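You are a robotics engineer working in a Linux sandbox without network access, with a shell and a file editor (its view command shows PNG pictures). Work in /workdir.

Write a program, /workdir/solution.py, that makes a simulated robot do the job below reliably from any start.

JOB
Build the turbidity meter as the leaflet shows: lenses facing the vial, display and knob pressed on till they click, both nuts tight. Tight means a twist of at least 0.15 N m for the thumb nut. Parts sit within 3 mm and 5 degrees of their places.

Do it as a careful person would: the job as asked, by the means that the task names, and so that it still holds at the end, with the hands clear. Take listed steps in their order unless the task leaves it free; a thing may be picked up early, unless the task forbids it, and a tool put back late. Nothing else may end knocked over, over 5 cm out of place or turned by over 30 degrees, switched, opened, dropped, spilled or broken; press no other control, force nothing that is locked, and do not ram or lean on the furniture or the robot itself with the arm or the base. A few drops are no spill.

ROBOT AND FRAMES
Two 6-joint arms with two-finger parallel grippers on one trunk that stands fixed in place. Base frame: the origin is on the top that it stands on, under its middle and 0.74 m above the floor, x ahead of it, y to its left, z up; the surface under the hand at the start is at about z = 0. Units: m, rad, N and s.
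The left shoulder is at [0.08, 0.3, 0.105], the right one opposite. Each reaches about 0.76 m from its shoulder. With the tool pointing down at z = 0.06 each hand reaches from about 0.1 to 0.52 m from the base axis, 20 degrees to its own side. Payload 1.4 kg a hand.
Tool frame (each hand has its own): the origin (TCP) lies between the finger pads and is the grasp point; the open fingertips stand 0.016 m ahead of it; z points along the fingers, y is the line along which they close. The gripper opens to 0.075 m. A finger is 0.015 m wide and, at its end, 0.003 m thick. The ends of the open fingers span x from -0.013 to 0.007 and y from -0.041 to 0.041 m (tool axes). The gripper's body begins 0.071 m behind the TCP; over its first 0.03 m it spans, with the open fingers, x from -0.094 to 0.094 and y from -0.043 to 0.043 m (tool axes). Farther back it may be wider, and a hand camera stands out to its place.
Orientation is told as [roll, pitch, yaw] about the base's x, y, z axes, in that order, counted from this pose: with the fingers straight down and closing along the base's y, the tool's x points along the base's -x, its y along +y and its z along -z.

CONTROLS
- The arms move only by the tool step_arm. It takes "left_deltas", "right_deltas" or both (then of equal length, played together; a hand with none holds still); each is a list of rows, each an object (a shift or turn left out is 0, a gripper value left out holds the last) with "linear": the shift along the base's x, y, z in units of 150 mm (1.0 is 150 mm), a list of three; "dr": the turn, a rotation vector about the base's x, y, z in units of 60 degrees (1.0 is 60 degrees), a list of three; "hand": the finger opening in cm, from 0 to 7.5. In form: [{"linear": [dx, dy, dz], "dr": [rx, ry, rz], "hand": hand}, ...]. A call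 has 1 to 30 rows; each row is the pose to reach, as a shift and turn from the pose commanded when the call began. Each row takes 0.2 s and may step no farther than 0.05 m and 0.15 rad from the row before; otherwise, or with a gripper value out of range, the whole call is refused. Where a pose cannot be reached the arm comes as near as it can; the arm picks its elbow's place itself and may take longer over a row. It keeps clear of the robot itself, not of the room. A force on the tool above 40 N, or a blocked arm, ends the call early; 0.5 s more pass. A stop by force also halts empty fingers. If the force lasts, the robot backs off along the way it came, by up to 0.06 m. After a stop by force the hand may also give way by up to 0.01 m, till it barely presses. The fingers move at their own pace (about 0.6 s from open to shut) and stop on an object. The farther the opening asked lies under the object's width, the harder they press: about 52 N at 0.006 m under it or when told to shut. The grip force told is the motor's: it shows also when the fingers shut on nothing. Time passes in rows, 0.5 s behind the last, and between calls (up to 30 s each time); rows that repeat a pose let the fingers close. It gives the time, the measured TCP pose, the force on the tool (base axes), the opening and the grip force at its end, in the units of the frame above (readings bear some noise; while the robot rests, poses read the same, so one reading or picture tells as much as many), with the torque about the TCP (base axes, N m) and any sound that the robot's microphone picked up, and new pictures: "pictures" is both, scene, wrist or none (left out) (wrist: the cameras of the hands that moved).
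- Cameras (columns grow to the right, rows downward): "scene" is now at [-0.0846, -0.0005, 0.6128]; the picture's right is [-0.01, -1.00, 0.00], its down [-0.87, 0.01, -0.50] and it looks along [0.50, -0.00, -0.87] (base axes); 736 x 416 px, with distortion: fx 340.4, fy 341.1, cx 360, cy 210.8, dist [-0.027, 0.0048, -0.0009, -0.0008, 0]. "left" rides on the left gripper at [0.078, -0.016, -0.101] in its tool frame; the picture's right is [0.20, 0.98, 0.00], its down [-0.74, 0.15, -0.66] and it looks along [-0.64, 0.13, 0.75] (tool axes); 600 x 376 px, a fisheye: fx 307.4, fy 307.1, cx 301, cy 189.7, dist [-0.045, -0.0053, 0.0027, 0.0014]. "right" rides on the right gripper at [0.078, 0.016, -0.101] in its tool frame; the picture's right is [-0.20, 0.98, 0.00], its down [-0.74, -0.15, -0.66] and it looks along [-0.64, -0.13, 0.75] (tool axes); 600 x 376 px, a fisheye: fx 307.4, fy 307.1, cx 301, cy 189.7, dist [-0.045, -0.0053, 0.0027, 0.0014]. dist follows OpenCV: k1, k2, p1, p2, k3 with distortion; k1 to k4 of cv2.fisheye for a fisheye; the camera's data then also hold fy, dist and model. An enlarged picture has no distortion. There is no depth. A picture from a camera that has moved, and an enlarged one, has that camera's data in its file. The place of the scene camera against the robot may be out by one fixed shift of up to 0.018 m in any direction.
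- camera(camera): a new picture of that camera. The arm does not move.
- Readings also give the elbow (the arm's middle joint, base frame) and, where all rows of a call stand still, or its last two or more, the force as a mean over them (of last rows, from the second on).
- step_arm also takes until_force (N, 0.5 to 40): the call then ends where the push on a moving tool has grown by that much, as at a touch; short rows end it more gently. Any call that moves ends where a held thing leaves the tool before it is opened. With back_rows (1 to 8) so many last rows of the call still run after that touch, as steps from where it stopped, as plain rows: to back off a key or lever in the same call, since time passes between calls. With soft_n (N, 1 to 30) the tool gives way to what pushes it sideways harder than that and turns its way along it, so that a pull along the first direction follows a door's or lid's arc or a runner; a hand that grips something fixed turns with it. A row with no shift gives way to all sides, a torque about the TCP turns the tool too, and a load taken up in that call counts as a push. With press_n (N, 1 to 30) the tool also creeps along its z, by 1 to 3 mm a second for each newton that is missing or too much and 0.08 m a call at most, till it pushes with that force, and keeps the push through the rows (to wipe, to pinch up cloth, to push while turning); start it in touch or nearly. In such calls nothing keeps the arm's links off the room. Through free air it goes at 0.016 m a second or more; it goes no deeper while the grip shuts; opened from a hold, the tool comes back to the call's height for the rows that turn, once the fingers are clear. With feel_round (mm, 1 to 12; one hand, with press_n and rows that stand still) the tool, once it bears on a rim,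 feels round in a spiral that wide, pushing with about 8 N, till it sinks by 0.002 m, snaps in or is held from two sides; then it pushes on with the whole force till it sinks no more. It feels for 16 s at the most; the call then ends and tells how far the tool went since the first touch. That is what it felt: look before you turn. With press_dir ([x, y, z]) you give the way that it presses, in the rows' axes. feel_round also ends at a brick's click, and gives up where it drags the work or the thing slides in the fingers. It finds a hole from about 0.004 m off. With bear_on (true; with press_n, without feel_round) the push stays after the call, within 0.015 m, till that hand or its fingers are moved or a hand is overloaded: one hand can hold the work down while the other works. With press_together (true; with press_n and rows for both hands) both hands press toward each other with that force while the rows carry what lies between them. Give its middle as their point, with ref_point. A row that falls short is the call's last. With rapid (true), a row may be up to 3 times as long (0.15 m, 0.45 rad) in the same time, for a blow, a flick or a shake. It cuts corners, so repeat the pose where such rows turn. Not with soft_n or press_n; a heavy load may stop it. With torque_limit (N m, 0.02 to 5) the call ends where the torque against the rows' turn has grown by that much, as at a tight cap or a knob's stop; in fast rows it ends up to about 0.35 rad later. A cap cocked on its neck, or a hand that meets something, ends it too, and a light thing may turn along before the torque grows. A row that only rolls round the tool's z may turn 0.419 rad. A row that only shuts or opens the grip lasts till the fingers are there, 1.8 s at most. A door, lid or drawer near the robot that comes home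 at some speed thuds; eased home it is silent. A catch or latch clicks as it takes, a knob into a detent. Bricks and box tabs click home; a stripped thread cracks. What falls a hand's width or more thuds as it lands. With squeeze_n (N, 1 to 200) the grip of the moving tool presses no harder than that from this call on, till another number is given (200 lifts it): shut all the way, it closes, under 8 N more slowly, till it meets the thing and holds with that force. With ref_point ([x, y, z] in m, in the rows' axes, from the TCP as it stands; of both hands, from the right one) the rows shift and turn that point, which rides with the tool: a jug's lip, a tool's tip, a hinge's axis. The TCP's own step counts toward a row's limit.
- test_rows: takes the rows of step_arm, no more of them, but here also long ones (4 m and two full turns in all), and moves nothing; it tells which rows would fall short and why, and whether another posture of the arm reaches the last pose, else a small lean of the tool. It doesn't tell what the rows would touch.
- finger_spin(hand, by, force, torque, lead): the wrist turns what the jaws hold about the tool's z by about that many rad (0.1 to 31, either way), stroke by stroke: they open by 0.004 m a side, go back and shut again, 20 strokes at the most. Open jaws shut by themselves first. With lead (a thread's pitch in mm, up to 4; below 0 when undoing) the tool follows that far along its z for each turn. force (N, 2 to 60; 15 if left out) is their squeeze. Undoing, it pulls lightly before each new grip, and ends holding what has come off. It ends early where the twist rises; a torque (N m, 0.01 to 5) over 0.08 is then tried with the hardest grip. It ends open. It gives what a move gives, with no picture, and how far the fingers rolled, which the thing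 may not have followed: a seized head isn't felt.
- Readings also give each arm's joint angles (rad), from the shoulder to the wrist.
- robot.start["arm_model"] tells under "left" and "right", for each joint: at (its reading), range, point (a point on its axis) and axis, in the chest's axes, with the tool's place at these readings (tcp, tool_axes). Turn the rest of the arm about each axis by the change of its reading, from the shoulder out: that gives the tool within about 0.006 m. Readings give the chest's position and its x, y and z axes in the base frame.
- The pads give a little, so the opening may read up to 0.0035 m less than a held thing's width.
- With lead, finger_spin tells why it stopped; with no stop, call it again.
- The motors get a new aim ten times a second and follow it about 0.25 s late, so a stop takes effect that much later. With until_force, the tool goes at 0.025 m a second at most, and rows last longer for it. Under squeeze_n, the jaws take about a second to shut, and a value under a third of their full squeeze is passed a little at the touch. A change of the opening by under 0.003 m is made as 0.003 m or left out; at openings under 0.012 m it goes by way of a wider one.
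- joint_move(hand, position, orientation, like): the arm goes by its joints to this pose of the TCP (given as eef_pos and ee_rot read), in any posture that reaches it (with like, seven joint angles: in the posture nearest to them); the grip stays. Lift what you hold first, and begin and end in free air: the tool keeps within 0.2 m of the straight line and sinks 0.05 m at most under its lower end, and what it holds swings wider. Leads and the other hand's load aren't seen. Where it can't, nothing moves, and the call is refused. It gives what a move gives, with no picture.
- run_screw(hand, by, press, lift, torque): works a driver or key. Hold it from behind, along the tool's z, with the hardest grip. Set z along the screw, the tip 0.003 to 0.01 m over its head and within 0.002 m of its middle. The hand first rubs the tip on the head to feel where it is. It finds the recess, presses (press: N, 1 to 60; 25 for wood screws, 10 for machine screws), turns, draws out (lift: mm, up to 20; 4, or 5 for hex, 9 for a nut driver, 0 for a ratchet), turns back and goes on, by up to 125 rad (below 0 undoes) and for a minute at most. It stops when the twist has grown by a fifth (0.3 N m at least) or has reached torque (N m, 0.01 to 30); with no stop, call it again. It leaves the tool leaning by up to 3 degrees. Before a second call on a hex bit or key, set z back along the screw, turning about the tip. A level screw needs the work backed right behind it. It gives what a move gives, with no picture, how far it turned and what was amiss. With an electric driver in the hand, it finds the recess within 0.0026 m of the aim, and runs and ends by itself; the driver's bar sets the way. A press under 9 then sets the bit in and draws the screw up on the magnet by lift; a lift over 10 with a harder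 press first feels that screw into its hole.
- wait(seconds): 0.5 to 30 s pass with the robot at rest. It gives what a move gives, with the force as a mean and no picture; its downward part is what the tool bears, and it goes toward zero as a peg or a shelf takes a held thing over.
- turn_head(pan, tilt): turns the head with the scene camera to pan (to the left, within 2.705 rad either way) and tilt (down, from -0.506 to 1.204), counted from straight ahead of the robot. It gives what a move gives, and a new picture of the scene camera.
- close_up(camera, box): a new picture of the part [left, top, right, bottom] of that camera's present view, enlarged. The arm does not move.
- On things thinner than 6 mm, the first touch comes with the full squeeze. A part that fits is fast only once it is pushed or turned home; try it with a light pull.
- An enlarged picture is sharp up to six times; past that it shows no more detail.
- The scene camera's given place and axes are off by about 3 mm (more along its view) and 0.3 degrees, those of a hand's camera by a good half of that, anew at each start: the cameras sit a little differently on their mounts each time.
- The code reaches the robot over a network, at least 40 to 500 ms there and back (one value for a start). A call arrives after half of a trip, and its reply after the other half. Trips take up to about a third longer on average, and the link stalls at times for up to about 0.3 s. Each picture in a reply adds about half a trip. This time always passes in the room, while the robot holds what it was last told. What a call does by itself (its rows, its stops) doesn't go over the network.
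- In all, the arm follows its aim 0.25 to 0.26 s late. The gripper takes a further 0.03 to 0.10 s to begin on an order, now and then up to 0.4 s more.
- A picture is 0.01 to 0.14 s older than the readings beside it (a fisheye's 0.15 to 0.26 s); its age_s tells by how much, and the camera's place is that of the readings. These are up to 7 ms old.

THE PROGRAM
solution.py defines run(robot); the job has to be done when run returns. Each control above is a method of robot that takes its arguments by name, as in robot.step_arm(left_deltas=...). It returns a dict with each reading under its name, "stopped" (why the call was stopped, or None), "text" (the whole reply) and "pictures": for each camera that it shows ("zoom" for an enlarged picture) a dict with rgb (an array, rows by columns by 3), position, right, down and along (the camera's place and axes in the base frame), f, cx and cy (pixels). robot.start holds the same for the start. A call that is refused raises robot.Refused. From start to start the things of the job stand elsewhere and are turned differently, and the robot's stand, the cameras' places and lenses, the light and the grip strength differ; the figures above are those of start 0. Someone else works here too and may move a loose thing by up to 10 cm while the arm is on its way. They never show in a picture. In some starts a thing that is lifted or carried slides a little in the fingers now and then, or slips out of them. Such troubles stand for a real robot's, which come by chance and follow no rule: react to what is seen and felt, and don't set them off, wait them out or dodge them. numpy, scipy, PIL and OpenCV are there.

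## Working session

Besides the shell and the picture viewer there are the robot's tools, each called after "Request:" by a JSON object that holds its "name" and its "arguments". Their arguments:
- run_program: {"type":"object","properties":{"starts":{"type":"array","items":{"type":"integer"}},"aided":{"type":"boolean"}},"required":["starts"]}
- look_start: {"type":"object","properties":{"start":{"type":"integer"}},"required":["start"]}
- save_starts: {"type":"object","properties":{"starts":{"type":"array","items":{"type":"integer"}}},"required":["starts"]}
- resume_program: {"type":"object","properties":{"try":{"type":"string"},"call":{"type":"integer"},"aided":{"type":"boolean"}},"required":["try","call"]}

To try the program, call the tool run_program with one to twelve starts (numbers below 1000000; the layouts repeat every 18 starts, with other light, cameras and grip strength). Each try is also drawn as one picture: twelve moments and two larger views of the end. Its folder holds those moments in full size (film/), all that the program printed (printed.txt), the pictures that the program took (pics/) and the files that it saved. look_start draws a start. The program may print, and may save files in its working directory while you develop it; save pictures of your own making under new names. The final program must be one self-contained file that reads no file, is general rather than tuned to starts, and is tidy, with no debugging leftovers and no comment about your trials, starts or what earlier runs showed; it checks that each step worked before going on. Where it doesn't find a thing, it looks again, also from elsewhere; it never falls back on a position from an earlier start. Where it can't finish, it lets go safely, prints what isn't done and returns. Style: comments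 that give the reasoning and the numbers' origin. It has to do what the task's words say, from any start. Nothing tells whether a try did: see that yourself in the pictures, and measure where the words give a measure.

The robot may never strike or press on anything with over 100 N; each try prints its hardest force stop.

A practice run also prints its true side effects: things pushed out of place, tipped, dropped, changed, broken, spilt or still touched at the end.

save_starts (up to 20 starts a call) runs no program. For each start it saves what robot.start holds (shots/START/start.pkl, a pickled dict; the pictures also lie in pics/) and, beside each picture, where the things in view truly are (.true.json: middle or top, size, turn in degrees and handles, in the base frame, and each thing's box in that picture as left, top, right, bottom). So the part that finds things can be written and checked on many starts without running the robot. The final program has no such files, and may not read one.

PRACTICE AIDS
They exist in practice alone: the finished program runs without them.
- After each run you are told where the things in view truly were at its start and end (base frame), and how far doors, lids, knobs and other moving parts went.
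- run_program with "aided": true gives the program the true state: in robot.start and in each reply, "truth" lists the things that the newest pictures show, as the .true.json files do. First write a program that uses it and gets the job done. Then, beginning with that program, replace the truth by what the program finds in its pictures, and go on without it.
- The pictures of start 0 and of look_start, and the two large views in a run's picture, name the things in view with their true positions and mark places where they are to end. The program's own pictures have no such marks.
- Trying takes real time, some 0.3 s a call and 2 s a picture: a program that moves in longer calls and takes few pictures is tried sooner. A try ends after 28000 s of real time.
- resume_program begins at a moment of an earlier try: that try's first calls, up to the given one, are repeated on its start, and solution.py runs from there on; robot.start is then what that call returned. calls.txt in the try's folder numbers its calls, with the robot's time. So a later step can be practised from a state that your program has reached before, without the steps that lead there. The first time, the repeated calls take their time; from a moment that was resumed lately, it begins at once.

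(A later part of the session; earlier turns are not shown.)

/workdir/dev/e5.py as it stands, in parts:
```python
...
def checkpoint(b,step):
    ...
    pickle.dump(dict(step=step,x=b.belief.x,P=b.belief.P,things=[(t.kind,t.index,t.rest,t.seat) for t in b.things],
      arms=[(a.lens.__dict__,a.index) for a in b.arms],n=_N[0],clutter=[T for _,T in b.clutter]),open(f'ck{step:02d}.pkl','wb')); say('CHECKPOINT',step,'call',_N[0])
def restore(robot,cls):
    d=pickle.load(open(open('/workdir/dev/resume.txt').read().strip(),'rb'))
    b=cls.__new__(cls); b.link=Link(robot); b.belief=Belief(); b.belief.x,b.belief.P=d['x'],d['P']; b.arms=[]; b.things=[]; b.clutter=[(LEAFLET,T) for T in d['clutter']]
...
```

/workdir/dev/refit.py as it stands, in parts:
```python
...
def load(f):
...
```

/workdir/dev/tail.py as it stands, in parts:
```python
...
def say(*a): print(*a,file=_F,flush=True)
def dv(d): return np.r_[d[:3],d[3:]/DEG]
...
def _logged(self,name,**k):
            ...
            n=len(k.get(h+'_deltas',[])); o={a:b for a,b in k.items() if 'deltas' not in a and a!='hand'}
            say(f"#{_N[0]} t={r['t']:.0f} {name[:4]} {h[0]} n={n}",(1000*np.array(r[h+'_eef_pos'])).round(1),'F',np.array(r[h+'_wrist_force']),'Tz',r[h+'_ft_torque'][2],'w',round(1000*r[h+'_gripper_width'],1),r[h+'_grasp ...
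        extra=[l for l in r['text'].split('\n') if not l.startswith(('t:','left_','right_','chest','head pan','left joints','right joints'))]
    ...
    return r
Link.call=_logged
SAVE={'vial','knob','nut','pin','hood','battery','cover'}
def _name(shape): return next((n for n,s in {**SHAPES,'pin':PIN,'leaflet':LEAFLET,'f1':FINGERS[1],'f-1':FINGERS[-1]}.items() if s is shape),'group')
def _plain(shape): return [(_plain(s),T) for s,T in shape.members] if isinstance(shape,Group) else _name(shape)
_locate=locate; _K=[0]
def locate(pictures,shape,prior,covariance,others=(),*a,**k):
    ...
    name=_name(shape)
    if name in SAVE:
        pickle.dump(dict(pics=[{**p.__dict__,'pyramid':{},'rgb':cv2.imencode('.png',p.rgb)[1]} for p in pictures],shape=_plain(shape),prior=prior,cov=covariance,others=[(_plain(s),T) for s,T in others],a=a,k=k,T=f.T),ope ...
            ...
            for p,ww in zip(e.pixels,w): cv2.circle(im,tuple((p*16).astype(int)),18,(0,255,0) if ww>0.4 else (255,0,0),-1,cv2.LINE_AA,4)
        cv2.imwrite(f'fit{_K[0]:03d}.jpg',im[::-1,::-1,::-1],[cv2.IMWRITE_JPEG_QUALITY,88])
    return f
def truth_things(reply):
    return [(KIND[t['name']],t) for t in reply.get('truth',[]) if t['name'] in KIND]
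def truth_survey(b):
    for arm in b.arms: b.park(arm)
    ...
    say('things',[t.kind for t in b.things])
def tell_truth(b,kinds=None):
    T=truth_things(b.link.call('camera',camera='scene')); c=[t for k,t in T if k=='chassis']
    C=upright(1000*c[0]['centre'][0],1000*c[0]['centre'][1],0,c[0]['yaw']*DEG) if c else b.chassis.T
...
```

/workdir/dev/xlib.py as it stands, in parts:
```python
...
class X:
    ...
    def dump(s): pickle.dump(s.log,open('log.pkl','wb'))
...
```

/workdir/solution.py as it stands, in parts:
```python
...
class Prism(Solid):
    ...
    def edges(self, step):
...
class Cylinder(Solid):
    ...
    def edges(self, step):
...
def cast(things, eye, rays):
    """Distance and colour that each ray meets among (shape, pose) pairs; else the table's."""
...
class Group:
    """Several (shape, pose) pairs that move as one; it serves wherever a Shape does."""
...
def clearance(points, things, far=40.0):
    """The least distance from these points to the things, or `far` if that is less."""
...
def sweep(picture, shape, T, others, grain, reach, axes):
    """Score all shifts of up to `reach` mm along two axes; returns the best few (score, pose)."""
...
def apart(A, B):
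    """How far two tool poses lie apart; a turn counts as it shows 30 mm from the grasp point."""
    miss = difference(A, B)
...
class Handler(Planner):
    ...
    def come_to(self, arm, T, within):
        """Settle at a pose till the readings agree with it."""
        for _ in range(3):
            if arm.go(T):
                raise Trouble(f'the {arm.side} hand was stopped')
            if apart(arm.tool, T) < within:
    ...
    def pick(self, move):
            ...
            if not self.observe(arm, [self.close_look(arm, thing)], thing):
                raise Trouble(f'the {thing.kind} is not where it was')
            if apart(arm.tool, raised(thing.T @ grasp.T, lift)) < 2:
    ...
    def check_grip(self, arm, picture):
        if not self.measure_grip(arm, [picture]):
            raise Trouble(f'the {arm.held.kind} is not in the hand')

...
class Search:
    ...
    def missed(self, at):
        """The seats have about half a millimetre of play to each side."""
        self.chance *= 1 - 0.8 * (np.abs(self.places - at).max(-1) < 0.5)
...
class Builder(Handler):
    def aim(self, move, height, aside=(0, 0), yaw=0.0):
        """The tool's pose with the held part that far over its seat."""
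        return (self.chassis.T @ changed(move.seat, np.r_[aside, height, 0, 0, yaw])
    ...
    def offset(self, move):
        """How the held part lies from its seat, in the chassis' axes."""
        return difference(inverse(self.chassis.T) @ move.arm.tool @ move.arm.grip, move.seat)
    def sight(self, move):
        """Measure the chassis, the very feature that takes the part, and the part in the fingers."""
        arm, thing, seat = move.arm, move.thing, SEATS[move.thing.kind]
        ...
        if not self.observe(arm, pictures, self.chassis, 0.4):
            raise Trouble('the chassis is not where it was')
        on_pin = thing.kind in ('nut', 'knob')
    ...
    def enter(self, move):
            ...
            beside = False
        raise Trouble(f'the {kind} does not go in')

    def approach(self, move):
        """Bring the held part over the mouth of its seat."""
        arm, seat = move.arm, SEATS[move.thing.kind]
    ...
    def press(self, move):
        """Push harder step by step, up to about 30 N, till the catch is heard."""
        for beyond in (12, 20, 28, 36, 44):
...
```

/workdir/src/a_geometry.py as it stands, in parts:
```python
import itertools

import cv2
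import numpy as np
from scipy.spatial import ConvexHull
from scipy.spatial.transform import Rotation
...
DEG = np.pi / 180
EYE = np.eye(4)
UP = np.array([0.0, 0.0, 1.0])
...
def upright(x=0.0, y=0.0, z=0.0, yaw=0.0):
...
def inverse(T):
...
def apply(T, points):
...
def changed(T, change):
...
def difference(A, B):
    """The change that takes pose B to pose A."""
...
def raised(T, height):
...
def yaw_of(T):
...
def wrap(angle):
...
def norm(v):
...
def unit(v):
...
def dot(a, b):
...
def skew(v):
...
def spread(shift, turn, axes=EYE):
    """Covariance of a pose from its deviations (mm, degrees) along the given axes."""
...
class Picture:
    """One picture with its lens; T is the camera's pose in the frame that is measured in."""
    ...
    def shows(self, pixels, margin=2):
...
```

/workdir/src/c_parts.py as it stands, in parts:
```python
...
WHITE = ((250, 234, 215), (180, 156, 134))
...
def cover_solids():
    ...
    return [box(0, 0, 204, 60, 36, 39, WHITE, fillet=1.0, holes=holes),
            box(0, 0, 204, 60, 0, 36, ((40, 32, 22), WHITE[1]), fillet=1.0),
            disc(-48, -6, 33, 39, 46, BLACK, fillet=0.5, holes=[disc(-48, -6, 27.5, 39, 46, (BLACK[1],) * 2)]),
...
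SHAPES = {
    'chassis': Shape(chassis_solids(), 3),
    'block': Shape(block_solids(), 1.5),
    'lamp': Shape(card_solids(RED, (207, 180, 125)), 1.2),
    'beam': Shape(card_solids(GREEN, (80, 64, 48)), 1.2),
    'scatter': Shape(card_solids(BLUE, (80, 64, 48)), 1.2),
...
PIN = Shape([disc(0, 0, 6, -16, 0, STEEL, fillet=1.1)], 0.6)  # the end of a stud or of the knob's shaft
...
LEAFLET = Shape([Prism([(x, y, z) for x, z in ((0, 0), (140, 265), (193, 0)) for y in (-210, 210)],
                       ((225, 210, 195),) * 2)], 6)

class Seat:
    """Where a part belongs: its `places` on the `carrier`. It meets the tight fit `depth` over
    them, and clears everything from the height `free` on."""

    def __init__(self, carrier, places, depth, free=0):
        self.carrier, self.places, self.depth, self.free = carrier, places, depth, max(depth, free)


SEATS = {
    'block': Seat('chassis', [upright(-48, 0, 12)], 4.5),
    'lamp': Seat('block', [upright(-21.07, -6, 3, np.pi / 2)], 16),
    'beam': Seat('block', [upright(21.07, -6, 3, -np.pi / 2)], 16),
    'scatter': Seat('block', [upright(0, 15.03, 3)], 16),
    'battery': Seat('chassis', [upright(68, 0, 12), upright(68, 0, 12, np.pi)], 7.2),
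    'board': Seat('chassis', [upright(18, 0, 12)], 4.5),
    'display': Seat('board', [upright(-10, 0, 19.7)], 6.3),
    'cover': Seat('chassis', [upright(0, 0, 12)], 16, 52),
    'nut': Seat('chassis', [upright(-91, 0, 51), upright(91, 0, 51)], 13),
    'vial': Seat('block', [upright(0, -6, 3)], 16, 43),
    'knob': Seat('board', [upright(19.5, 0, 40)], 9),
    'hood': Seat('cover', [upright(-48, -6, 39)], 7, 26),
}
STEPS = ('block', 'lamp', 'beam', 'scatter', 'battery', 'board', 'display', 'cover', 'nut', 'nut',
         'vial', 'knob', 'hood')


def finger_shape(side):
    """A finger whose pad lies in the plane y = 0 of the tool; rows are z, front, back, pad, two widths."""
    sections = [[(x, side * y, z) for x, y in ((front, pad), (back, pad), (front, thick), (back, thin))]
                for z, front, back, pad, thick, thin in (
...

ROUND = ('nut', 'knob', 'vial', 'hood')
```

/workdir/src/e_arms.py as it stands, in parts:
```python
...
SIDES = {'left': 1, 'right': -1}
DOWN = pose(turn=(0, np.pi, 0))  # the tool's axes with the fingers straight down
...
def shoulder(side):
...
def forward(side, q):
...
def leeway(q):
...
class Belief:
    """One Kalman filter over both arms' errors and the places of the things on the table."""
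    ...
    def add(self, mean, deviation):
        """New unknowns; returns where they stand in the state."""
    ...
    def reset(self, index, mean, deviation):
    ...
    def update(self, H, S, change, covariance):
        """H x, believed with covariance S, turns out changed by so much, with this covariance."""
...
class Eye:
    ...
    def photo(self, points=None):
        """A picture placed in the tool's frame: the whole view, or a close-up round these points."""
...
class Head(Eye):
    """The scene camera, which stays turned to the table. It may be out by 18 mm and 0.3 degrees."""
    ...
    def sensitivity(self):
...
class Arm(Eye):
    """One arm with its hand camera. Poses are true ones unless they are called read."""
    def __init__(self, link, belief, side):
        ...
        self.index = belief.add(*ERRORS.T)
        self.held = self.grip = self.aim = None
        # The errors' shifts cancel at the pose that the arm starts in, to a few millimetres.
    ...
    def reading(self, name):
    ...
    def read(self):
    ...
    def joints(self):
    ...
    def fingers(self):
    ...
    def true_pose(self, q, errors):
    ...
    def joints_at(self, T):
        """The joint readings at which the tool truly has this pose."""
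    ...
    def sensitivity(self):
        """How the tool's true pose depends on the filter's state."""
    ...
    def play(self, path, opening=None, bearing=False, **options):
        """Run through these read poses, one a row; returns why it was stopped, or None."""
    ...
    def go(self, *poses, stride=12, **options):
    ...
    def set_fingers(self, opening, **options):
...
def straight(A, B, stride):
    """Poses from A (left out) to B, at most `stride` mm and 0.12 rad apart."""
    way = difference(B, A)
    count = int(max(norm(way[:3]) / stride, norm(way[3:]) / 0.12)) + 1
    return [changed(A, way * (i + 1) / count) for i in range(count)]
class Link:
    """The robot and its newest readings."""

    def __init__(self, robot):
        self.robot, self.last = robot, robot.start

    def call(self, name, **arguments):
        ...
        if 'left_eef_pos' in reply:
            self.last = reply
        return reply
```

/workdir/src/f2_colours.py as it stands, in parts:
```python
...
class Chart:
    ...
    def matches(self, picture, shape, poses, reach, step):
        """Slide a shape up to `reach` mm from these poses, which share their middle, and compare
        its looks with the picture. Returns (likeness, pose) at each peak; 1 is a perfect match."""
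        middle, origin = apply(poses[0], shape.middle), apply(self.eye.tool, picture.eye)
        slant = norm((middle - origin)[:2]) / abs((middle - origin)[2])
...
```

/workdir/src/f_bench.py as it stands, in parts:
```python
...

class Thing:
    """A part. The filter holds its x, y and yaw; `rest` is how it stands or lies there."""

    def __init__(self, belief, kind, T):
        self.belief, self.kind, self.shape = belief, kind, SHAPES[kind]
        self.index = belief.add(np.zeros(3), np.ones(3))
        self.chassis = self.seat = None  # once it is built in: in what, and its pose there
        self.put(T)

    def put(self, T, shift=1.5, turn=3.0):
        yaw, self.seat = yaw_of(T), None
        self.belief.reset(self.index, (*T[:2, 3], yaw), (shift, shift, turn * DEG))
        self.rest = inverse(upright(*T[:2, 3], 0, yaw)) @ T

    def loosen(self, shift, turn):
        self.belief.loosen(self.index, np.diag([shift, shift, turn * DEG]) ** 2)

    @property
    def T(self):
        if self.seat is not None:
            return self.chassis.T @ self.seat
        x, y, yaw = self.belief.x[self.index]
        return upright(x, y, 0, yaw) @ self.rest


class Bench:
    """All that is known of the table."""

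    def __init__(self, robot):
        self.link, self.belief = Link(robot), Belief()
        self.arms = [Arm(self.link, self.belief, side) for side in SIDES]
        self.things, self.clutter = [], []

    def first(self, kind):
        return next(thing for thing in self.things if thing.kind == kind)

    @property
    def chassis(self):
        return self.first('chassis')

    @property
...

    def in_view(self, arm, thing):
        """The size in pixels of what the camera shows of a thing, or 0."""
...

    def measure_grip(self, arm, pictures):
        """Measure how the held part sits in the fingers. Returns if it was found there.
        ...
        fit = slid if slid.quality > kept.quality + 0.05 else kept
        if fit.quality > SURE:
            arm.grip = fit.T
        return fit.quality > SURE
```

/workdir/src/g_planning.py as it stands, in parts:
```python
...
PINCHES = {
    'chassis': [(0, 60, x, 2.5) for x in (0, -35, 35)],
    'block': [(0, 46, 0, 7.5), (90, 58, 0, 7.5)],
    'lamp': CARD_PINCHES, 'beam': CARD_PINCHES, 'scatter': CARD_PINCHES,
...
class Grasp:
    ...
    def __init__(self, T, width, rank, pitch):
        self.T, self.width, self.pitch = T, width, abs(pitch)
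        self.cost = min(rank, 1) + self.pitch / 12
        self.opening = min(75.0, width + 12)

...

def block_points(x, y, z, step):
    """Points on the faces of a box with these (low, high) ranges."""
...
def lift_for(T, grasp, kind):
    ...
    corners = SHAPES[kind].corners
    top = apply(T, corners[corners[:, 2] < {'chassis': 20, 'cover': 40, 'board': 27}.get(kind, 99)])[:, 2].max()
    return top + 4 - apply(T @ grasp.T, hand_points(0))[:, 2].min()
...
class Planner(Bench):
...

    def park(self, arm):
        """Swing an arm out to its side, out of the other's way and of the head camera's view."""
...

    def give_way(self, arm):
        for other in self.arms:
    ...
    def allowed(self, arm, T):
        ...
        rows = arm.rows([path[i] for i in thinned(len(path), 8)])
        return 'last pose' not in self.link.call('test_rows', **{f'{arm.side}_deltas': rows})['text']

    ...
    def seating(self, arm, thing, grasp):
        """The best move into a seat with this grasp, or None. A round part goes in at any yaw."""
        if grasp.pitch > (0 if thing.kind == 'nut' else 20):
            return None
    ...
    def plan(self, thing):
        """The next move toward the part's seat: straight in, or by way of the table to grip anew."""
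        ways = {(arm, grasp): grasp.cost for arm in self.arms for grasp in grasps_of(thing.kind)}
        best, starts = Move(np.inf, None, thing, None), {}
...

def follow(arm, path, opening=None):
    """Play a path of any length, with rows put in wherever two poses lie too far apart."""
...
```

View /tmp/leaf.png

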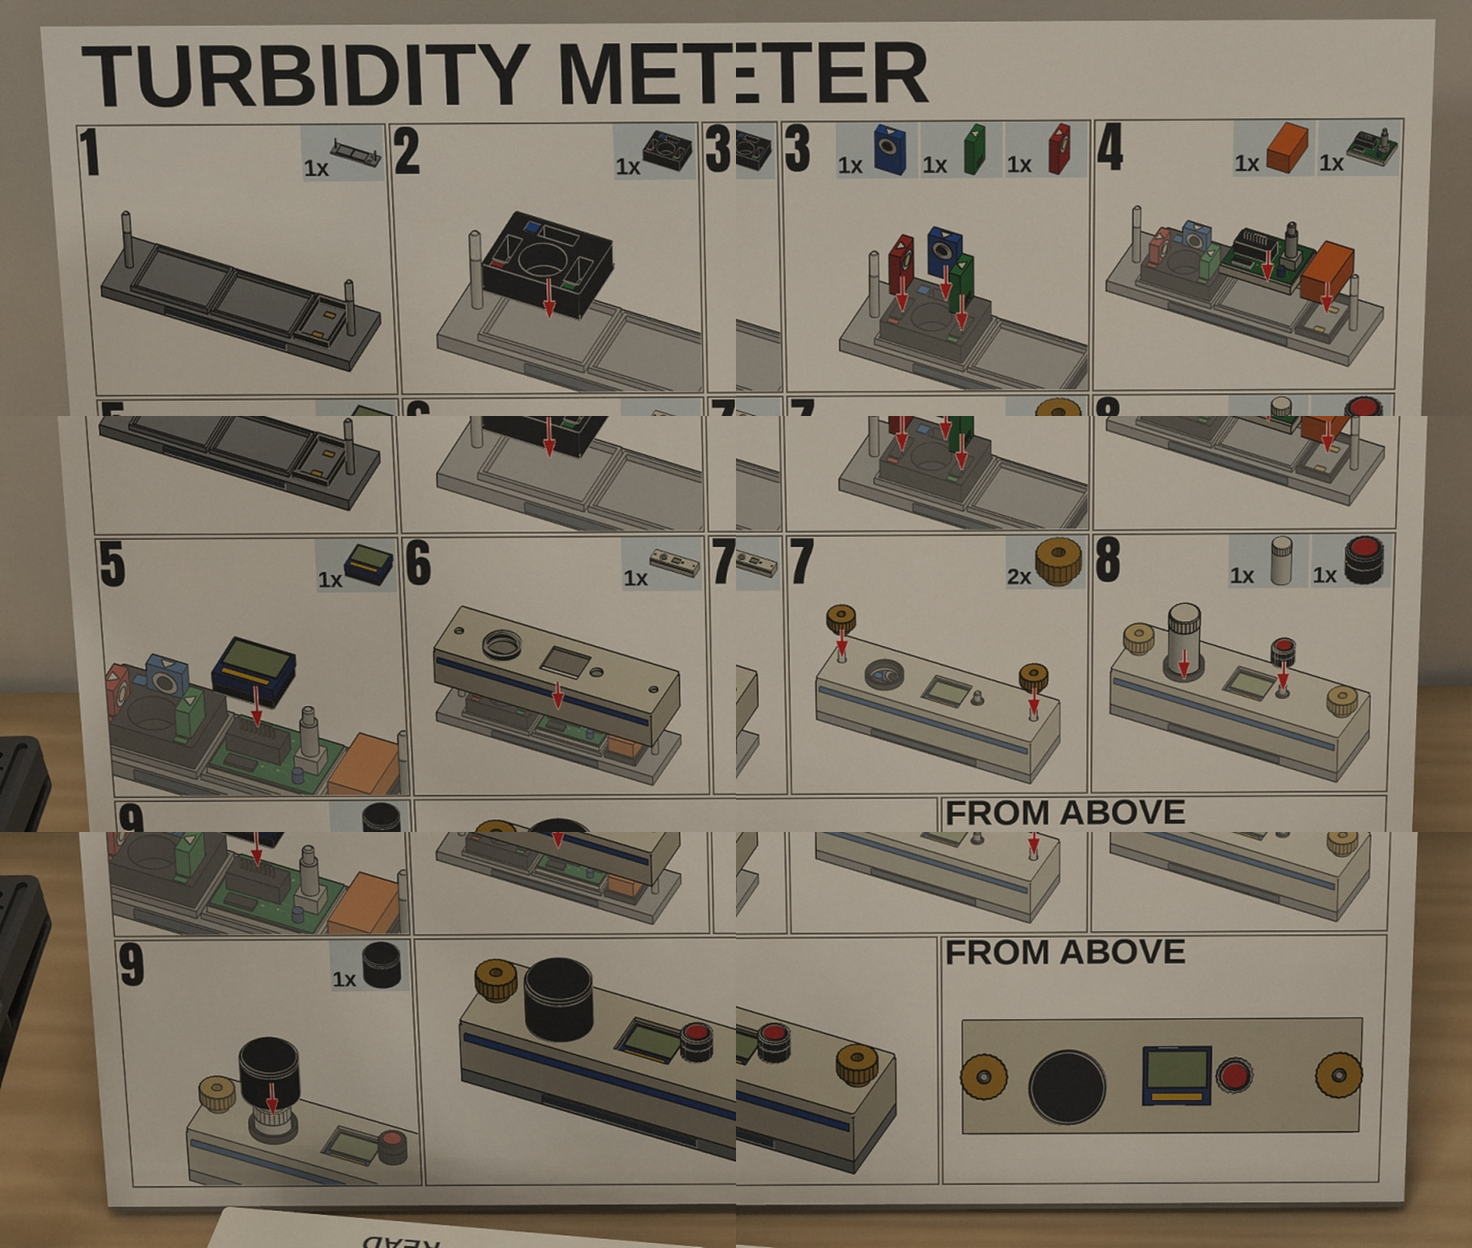

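```bash
cd /workdir; git init -q . 2>/dev/null; cat > .gitignore <<'E'
runs
shots
start0
pics
__pycache__
*.pkl
E
git add -A >/dev/null; git commit -qm wip; mv src/f2_colours.py src/f_colours.py; mv src/f_bench.py src/fa_bench.py; mv src/f_colours.py src/fb_colours.py
python3 - <<'E'
def sub(f,a,b):
    s=open(f).read(); assert s.count(a)==1,(f,a,s.count(a)); open(f,'w').write(s.replace(a,b))
f='src/c_parts.py'
sub(f,"((40, 32, 22), WHITE[1])","((90, 72, 52), WHITE[1])")
s=open(f).read(); i=s.index('\n\nclass Seat:'); j=s.index("STEPS = (")
s=s[:i]+'''
class Seat:
    """Where a part belongs: its `places` on the `carrier`. On its way down it meets a tight fit at
    each of the heights `gates` over them; from the height `free` on it clears everything. Left
    alone, it comes to rest at the height `rest`."""

    def __init__(self, carrier, places, gates, free=0, rest=0):
        self.carrier, self.places, self.gates, self.rest = carrier, places, gates, rest
        self.free = max(gates[0], free)


SEATS = {
    'block': Seat('chassis', [upright(-48, 0, 12)], [4.5]),
    'lamp': Seat('block', [upright(-21.07, -6, 3, np.pi / 2)], [16]),
    'beam': Seat('block', [upright(21.07, -6, 3, -np.pi / 2)], [16]),
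    'scatter': Seat('block', [upright(0, 15.03, 3)], [16]),
    'battery': Seat('chassis', [upright(68, 0, 12), upright(68, 0, 12, np.pi)], [7.2]),
    'board': Seat('chassis', [upright(18, 0, 12)], [4.5]),
    'display': Seat('board', [upright(-10, 0, 19.7)], [6.3], rest=1.5),
    'cover': Seat('chassis', [upright(0, 0, 12)], [16], free=52),
    'nut': Seat('chassis', [upright(-91, 0, 51), upright(91, 0, 51)], [13], rest=6),
    'vial': Seat('block', [upright(0, -6, 3)], [43, 16]),
    'knob': Seat('board', [upright(19.5, 0, 40)], [9], rest=3),
    'hood': Seat('cover', [upright(-48, -6, 39)], [7], free=26),
}
# The leaflet's steps 2 to 9; step 1 is the bare chassis.
'''+s[j:]
s=s.replace("\n\nROUND = ('nut', 'knob', 'vial', 'hood')\n","").replace("'vial', 'knob', 'hood')\n\n\ndef finger","'vial', 'knob', 'hood')\nROUND = ('nut', 'knob', 'vial', 'hood')\nCLICKING = ('display', 'knob')\n\n\ndef finger")
open(f,'w').write(s)

f='src/e_arms.py'
sub(f,'''    """The robot and its newest readings."""

    def __init__(self, robot):
        self.robot, self.last = robot, robot.start
''','''    """The robot, its newest readings, and whether a catch has been heard."""

    def __init__(self, robot):
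        self.robot, self.last, self.clicked = robot, robot.start, False
''')
sub(f,'''            self.last = reply
''','''            self.last = reply
            self.clicked |= bool(re.search('heard:.*(snap|click)', reply['text']))
''')
sub('src/a_geometry.py','import itertools\n','import itertools\nimport re\n')
sub(f,"self.held = self.grip = self.aim = None","self.held = self.grasp = self.grip = self.aim = None")

f='src/fa_bench.py'
s=open(f).read(); i=s.index('class Thing:'); j=s.index('    def in_view')
s=s[:i]+'''class Thing:
    """A part. The filter holds its x, y and yaw; `rest` is how it stands or lies there."""

    def __init__(self, belief, kind, chassis):
        self.belief, self.kind, self.shape, self.chassis = belief, kind, SHAPES[kind], chassis
        self.index = belief.add(np.zeros(3), np.ones(3))
        self.rest, self.lost = EYE, True
        self.seat = None  # once it is built in: its pose in the chassis

    def put(self, T, shift=1.5, turn=3.0):
        yaw, self.seat, self.lost = yaw_of(T), None, False
        self.belief.reset(self.index, (*T[:2, 3], yaw), (shift, shift, turn * DEG))
        self.rest = inverse(upright(*T[:2, 3], 0, yaw)) @ T

    def loosen(self, shift, turn):
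        self.belief.loosen(self.index, np.diag([shift, shift, turn * DEG]) ** 2)

    @property
    def T(self):
        if self.seat is not None:
            return self.chassis.T @ self.seat
        x, y, yaw = self.belief.x[self.index]
        return upright(x, y, 0, yaw) @ self.rest


class Bench:
    """All that is known of the table."""

    def __init__(self, robot):
        self.link, self.belief = Link(robot), Belief()
        self.arms = [Arm(self.link, self.belief, side) for side in SIDES]
        self.head = Head(self.link, self.belief)
        self.chassis = Thing(self.belief, 'chassis', None)
        self.things = [self.chassis] + [Thing(self.belief, kind, self.chassis) for kind in STEPS]
        self.clutter = []

    def first(self, kind):
        return next(thing for thing in self.things if thing.kind == kind)

    @property
    def loose(self):
        held = [arm.held for arm in self.arms]
        return [thing for thing in self.things if thing.seat is None and not thing.lost and thing not in held]

    @property
    def built(self):
        return [thing for thing in self.things if thing.seat is not None]

    def members(self, thing):
        """The chassis comes with all that is built into it."""
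        return [thing] + (self.built if thing is self.chassis else [])

    def model(self, thing):
        if thing is not self.chassis:
            return thing.shape
        covered = self.first('cover').seat is not None
        return Group([(thing.shape, EYE)] + [(part.shape, part.seat) for part in self.built
                                             if not (covered and part.kind in HIDDEN)])

    def standing(self, without=()):
        return [(thing.shape, thing.T) for thing in self.loose + self.built if thing not in without]

    def scene(self, eye, without=()):
        """What this camera may see, in its tool's frame."""
        back = inverse(eye.tool)
        things = [(shape, back @ T) for shape, T in self.standing(without)] + [(eye.fingers, EYE)]
        if eye.held not in (None, *without):
            things.append((eye.held.shape, eye.grip))
        return things

    def expect(self, eye, thing):
        """A thing's pose in the tool's frame, how that depends on the state, and its covariance."""
        tool, T = eye.tool, thing.T
        H = -eye.sensitivity()
        H[:3] -= skew(T[:3, 3] - tool[:3, 3]) @ H[3:]
        H[[0, 1, 5], thing.index] = 1
        H = np.kron(np.eye(2), tool[:3, :3].T) @ H
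        # The models themselves are good to a tenth of a millimetre.
        return inverse(tool) @ T, H, H @ self.belief.P @ H.T + spread(0.12, 0.12)

    def fit(self, eye, pictures, thing, reach=45):
        """Fit a thing's edges, searching as far round its believed pose as that is in doubt."""
        prior, _, S = self.expect(eye, thing)
        doubt, turn = np.sqrt(np.diag(S)[:3].max()), np.sqrt(S[5, 5])
        shape = self.model(thing)
        step = 3 / shape.reach
        count = 0 if thing.kind in ROUND else min(6, int(2.5 * turn / step + 0.5))
        return locate(pictures, shape, prior, S, self.scene(eye, self.members(thing)),
                      min(reach, 3 * doubt + 2), step * np.arange(-count, count + 1), up=eye.tool[2, :3])

    def learn(self, eye, thing, fit, least=SURE):
        """Take a fit into the filter if it can be believed. Returns if it was."""
        prior, H, S = self.expect(eye, thing)
        change = difference(fit.T, prior)
        # 30 is far out in the tail of the chi-square with six degrees of freedom.
        if fit.quality < least or fit.count < 30 or change @ np.linalg.solve(S + spread(1, 0.7), change) > 30:
            return False
        # The filter is linear, so a large change is trusted to some percent only.
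        rough = np.linalg.inv(fit.covariance + spread(0.03 * norm(change[:3]), 0.03 * norm(change[3:]) / DEG))
        self.belief.update(H, S, change, np.linalg.inv(rough + 1e-3 * np.linalg.inv(S)))
        return True

    def observe(self, eye, pictures, thing, least=SURE):
        return self.learn(eye, thing, self.fit(eye, pictures, thing), least)

    def fit_either_way(self, eye, picture, thing, reach=45):
        """Most parts look much the same after half a turn, so both ways are tried. The thing is left
        turned the better way; returns that fit."""
        fit, rest = self.fit(eye, [picture], thing, reach), thing.rest
        if thing.kind in ROUND + ('battery',):
            return fit
        thing.rest = rest @ upright(yaw=np.pi)
        other = self.fit(eye, [picture], thing, reach)
        say('   WAYS', thing.kind, round(fit.quality, 2), round(other.quality, 2))
        if other.quality > fit.quality + 0.02:
            return other
        thing.rest = rest
        return fit

'''+s[j:]
open(f,'w').write(s)

f='src/g_planning.py'
sub(f,'''def block_points(''','''GRASPS = {kind: grasps_of(kind) for kind in PINCHES}


def block_points(''')
sub(f,"    'chassis': [(0, 60, x, 2.5) for x in (0, -35, 35)],\n","")
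sub(f,"{'chassis': 20, 'cover': 40, 'board': 27}","{'cover': 40, 'board': 27}")
sub(f,"        self.cost = min(rank, 1) + self.pitch / 12\n","        self.cost = min(rank, 1) + self.pitch / 12  # it grows whenever the grasp has failed\n")
sub(f,"for grasp in grasps_of(thing.kind)}","for grasp in GRASPS[thing.kind]}")
sub(f,"if grasp.pitch > (0 if thing.kind == 'nut' else 20):","if grasp.pitch > 20:")
s=open(f).read(); i=s.index('    def park(self'); j=s.index('    def give_way')
s=s[:i]+'''    def park(self, arm, swing=1.8):
        """Swing an arm out to its side, out of the other's way and of the head camera's view."""
        q = np.array([swing * SIDES[arm.side], 0.3, 1.1, 1.3, 0, 0])
        if np.abs(arm.joints - q).max() > 0.2:
            goal = arm.true_pose(q, self.belief.x[arm.index])
            follow(arm, route(arm, goal, self.obstacles(), arm.opening, 120))

'''+s[j:]
i=s.index('def follow(')
s=s[:i]+'''def glide(arm, path, opening=None, **options):
    """Play a path of any length, with rows put in wherever two poses lie too far apart. Returns
    why it was stopped, or None."""
    rows = [T for A, B in zip([arm.origin] + path, path) for T in straight(A, B, 42)]
    stopped = None
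    while rows and not stopped:
        # A call's rows count from where the last call ended.
        rows = straight(arm.origin, rows[0], 42) + rows[1:]
        stopped, rows = arm.play(rows[:30], opening, **options), rows[30:]
    return stopped


def follow(arm, path, opening=None):
    stopped = glide(arm, path, opening)
    if stopped:
        raise Trouble(f'the {arm.side} arm was stopped on its way: {stopped}')
'''
open(f,'w').write(s)
sub('src/e_arms.py','''at most `stride` mm and 0.12 rad apart."""
    way = difference(B, A)
    count = int(max(norm(way[:3]) / stride, norm(way[3:]) / 0.12)) + 1''','''at most `stride` mm and 0.14 rad apart."""
    way = difference(B, A)
    count = int(max(norm(way[:3]) / stride, norm(way[3:]) / 0.14)) + 1''')

f='src/fb_colours.py'
s=open(f).read()
s+='''
    def guesses(self, shape):
        """Where on the table the whole view might show a shape, the likeliest first."""
        origin, step = apply(self.eye.tool, self.picture.eye), float(np.clip(shape.reach / 9, 2, 6))
        # Within cells of this size the line of sight turns by 9 degrees at most.
        size, found = 0.3 * origin[2], []
        for x, y in itertools.product(np.arange(size / 2, 560, size), np.arange(size / 2 - 560, 560, size)):
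            centre = np.array([x, y, 0])
            if norm(centre - origin) < 1.8 * origin[2] and self.picture.shows(self.pixels(self.picture, centre), -40):
                found += self.matches(self.picture, shape, turns_of(shape, centre, step), size / 2 + step, step)
        found.sort(key=lambda match: -match[0])
        for i, (likeness, T) in enumerate(found[:100]):
            if all(norm(T[:2, 3] - other[:2, 3]) > 12 + shape.reach / 2 for _, other in found[:i]):
                yield likeness, T


def turns_of(shape, place, step):
    """Poses of a shape at one place, so many that its ends move by two steps from one to the next."""
    count = 1 if any(shape is SHAPES[kind] for kind in ROUND) else int(np.pi * shape.reach / step) + 1
    return [upright(*place[:2], 0, yaw) for yaw in np.arange(count) * 2 * np.pi / count]
'''
s=s.replace('''from these poses, which share their middle, and compare
        its looks''','''from these poses, which share their place, and compare
        its looks''').replace("middle, origin = apply(poses[0], shape.middle), apply","middle, origin = poses[0][:3, 3] + shape.middle * UP, apply")
open(f,'w').write(s)
E
cat > src/h_handling.py <<'E'


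# ----------------------------------------------------------------------------
# Picking up and setting down.
# ----------------------------------------------------------------------------

def apart(A, B):
    """How far two tool poses lie apart; a turn counts as it shows 30 mm from the grasp point."""
    miss = difference(A, B)
    return norm(miss[:3]) + 30 * norm(miss[3:])


class Handler(Planner):
    def travel(self, arm, goal, opening=None):
        self.give_way(arm)
        width = max(arm.opening, opening or 0)
        path = route(arm, goal, self.obstacles(), width, 0 if arm.held else 95)
        if opening and opening > arm.opening + 3 and arm.tool[2, 3] < 92:
            # The fingers open only over the tallest part, the 64 mm of a stud.
            rise = next(i for i, T in enumerate(path) if T[2, 3] > min(90, path[0][2, 3] + 60) or i > 4)
            follow(arm, path[:rise + 1])
            path = path[rise + 1:]
        follow(arm, path, opening)

    def come_to(self, arm, T, within):
        """Settle at a pose till the readings agree with it."""
        for _ in range(3):
            if arm.go(T):
                raise Trouble(f'the {arm.side} hand was stopped')
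            if apart(arm.tool, T) < within:
                break

    def close_look(self, eye, thing, margin=8):
        return eye.photo(apply(inverse(eye.tool) @ thing.T, outline_of(thing.shape, margin, 60)))

    def pick(self, move):
        arm, thing, grasp = move.arm, move.thing, move.grasp
        lift, rest = lift_for(thing.T, grasp, thing.kind), thing.rest
        self.travel(arm, raised(thing.T @ grasp.T, lift + 18), grasp.opening)
        thing.loosen(1.5, 2)
        self.look_round(arm)
        for count in range(3):
            self.come_to(arm, raised(thing.T @ grasp.T, lift), 1.2)
            picture = self.close_look(arm, thing)
            fit = self.fit(arm, [picture], thing) if count else self.fit_either_way(arm, picture, thing)
            if not self.learn(arm, thing, fit):
                thing.lost = True
                raise Trouble(f'the {thing.kind} is not where it was')
            if thing.rest is not rest:
                raise Trouble(f'the {thing.kind} stands the other way round')
            if apart(arm.tool, raised(thing.T @ grasp.T, lift)) < 2:
                break
        arm.go(thing.T @ grasp.T, stride=8)
        if apart(arm.tool, thing.T @ grasp.T) > 2.5:
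            arm.go(thing.T @ grasp.T)
        if apart(arm.tool, thing.T @ grasp.T) > 6:
            grasp.cost += 1
            raise Trouble(f'the fingers do not get round the {thing.kind}')
        arm.set_fingers(0, squeeze_n=30 if thing.kind == 'vial' else 200)
        arm.held, arm.grasp, arm.grip = thing, grasp, inverse(arm.tool) @ thing.T
        arm.grip[1, 3] = inverse(grasp.T)[1, 3]  # the fingers have centred it
        arm.go(raised(arm.tool, 10))
        self.check_grip(arm)

    def holds(self, arm):
        """The pads give, so the opening reads up to 3.5 mm under the width."""
        return -4.5 < arm.opening - arm.grasp.width < 2

    def check_grip(self, arm, picture=None):
        if not self.holds(arm):
            raise Trouble(f'the {arm.held.kind} is not in the hand')
        if not self.measure_grip(arm, [picture or arm.photo(apply(arm.grip, outline_of(arm.held.shape, 8, 60)))]):
            # It may have slid out of that picture.
            if not self.measure_grip(arm, [arm.photo(apply(arm.grip, outline_of(arm.held.shape, 20, 60)))], 0.35):
                raise Trouble(f'the {arm.held.kind} cannot be made out in the hand')

    def let_go(self, arm):
        """Open the fingers, and lift them clear of the part."""
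        thing, T = arm.held, arm.tool @ arm.grip
        arm.set_fingers(min(75, arm.grasp.width + 6))
        arm.held = None
        arm.go(raised(arm.tool, lift_for(T, Grasp(inverse(arm.grip), 0, 0, 0), thing.kind) + 6))

    def set_down(self, arm, spot):
        thing = arm.held
        self.travel(arm, raised(spot, 12) @ inverse(arm.grip))
        self.look_round(arm)
        if self.holds(arm):
            self.measure_grip(arm, [arm.photo(apply(arm.grip, outline_of(thing.shape, 12, 60)))])
        else:
            raise Trouble(f'the {thing.kind} is not in the hand')
        self.come_to(arm, raised(spot, 5) @ inverse(arm.grip), 1.5)
        # The arm lags by up to 4 mm, so the part just touches the table.
        arm.go(raised(spot, -4) @ inverse(arm.grip), stride=4, bearing=True)
        T = arm.tool @ arm.grip
        thing.put(upright(*T[:2, 3], 0, yaw_of(T)))
        self.let_go(arm)
        thing.lost = not self.observe(arm, [self.close_look(arm, thing)], thing)


# ----------------------------------------------------------------------------
# Finding the parts.
# ----------------------------------------------------------------------------

class Finder(Handler):
    def hover(self, arm, x, y):
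        """Hold the hand camera 230 mm over the table, looking outward past this place."""
        away = np.array([x, y]) - shoulder(arm.side)[:2]
        self.travel(arm, upright(x, y, 130, 0.5 * np.arctan2(away[1], away[0])) @ DOWN, None if arm.held else 75)

    def charts(self):
        """Views of the table: from the head past the arms in two postures, then from the hands."""
        swings = (1.8, 0) if abs(self.arms[0].joints[0]) + abs(self.arms[1].joints[0]) > 0.2 else (None, 1.8)
        for swing in swings:
            for arm in self.arms if swing is not None else ():
                self.park(arm, swing)
            chart = Chart(self.head, np.array([280, 0, 0]))
            self.find_leaflet(chart.picture)
            yield chart
        for arm in self.arms:
            for x, y in ((330, 80), (200, 80), (330, 300), (230, 330), (150, 490)):
                self.hover(arm, x, y * SIDES[arm.side])
                self.look_round(arm)
                yield Chart(arm, arm.tool[:3, 3] * [1, 1, 0])

    def find_leaflet(self, picture):
        """It stands behind the parts and faces the robot; the arms have to keep off it."""
        tool = self.head.tool
        found = [match for yaw in np.arange(-10, 11, 2) * DEG for y in (-170, 0, 170)
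                 for match in sweep(picture, LEAFLET, inverse(tool) @ upright(510, y, 0, yaw), [], 3, 90, tool[:2, :3])]
        score, T = max(found, key=lambda match: match[0])
        say('LEAFLET', round(score, 2), (tool @ T)[:3, 3])
        if score > 0.3:
            self.clutter = [(LEAFLET, tool @ T)]

    def confirm(self, chart, thing, T):
        """Take a close-up of a guess; a part has to match there in colours and in edges."""
        eye, shape = chart.eye, self.model(thing)
        thing.put(T)
        picture, step = self.close_look(eye, thing, 18), float(np.clip(shape.reach / 16, 0.8, 4))
        likeness, T = max(chart.matches(picture, shape, turns_of(shape, T[:3, 3], step), 15, step),
                          key=lambda match: match[0])
        # Its place is left open, so that the filter ties it to this camera's errors.
        thing.put(T, 25, 5)
        fit = self.fit_either_way(eye, picture, thing, 6) if likeness > 0.55 else None
        thing.lost = not (fit and likeness + fit.quality > 1.3 and self.learn(eye, thing, fit))
        say('  CONFIRM', thing.kind, T[:2, 3], round(yaw_of(thing.T) / DEG), round(likeness, 2), fit and round(fit.quality, 2), 'NO' if thing.lost else '')
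        return not thing.lost

    def search(self, chart, thing):
        origin, tried = apply(chart.eye.tool, chart.picture.eye), 0
        others = self.standing(self.members(thing))
        for likeness, T in chart.guesses(self.model(thing)):
            if likeness < 0.5 or tried == 4:
                break
            middle = apply(T, thing.shape.middle * [1, 1, 0.5])
            behind = cast(self.clutter, origin, unit(middle - origin)[None])[0][0] < norm(middle - origin) - 30
            if not behind and clearance(middle[None], others + FIXTURES) > 4:
                tried += 1
                if self.confirm(chart, thing, T):
                    break

    def find(self, wanted):
        """Look for all that is lost, the largest first, till these things are found."""
        charts = self.charts()
        while any(thing.lost for thing in wanted):
            chart = next(charts, None)
            if chart is None:
                return False
            for thing in sorted(self.things, key=lambda thing: -thing.shape.reach):
                if thing.lost:
                    self.search(chart, thing)
        return True

    def survey(self):
        """Find all parts; then a hand camera shows how far the head camera is out."""
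        self.find(self.things)
        for arm in self.arms:
            self.hover(arm, 270, 110 * SIDES[arm.side])
            self.look_round(arm)
        self.park(arm)
        self.find_leaflet(self.head.photo())
E
python3 - <<'E'
def sub(f,a,b):
    s=open(f).read(); assert s.count(a)==1,(f,a,s.count(a)); open(f,'w').write(s.replace(a,b))
f='/workdir/src/fa_bench.py'
sub(f,"def measure_grip(self, arm, pictures):","def measure_grip(self, arm, pictures, least=SURE):")
sub(f,'''        if fit.quality > SURE:
            arm.grip = fit.T
        return fit.quality > SURE''','''        if fit.quality > least:
            arm.grip = fit.T
        return fit.quality > least''')
E
cat > src/i_building.py <<'E'


# ----------------------------------------------------------------------------
# Building a part in.
# ----------------------------------------------------------------------------

class Search:
    """Where a seat's mouth may lie round its measured pose, given the dips that missed it."""

    def __init__(self, kind):
        # The third axis is a turn, told as the shift that it gives the part's ends.
        self.lever = 0 if kind in ROUND else SHAPES[kind].high[:2].max()
        ticks = np.arange(-15, 16) * 0.2
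        self.places = np.stack(np.meshgrid(ticks, ticks, ticks[7:-7]), -1)
        square = dot(self.places[..., :2], self.places[..., :2])
        self.chance = ((np.exp(-square / (2 * 0.6 ** 2)) + 0.04 * np.exp(-square / (2 * 1.6 ** 2)))
                       * np.exp(-0.5 * (self.places[..., 2] / (0.01 + 0.3 * DEG * self.lever)) ** 2))

    def missed(self, at):
        """The seats have about half a millimetre of play to each side."""
        self.chance *= 1 - 0.8 * (np.abs(self.places - [*at[:2], at[5] * self.lever]).max(-1) < 0.5)

    def best(self):
        x, y, end = self.places.reshape(-1, 3)[gaussian_filter(self.chance, 2).argmax()]
        return np.array([x, y, 0, 0, 0, end / max(self.lever, 1)])


LEVEL = np.array([1, 1, 0, 0, 0, 1])  # the parts of a change that keep a thing level
LAG = 4  # the hand stops up to so many mm over its aim; beyond that it pushes with 0.7 N per mm


class Builder(Finder):
    def aim(self, move, height, aside=np.zeros(6)):
        """The tool's pose with the held part that far over its seat."""
        return self.chassis.T @ raised(changed(move.seat, aside * LEVEL), height) @ inverse(move.arm.grip)

    def offset(self, move):
        """How the held part lies from its seat, in the chassis' axes."""
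        return difference(inverse(self.chassis.T) @ move.arm.tool @ move.arm.grip, move.seat)

    def see_chassis(self, arm, pictures):
        if not self.observe(arm, pictures, self.chassis, 0.4):
            # A push may have shifted it.
            self.chassis.loosen(8, 4)
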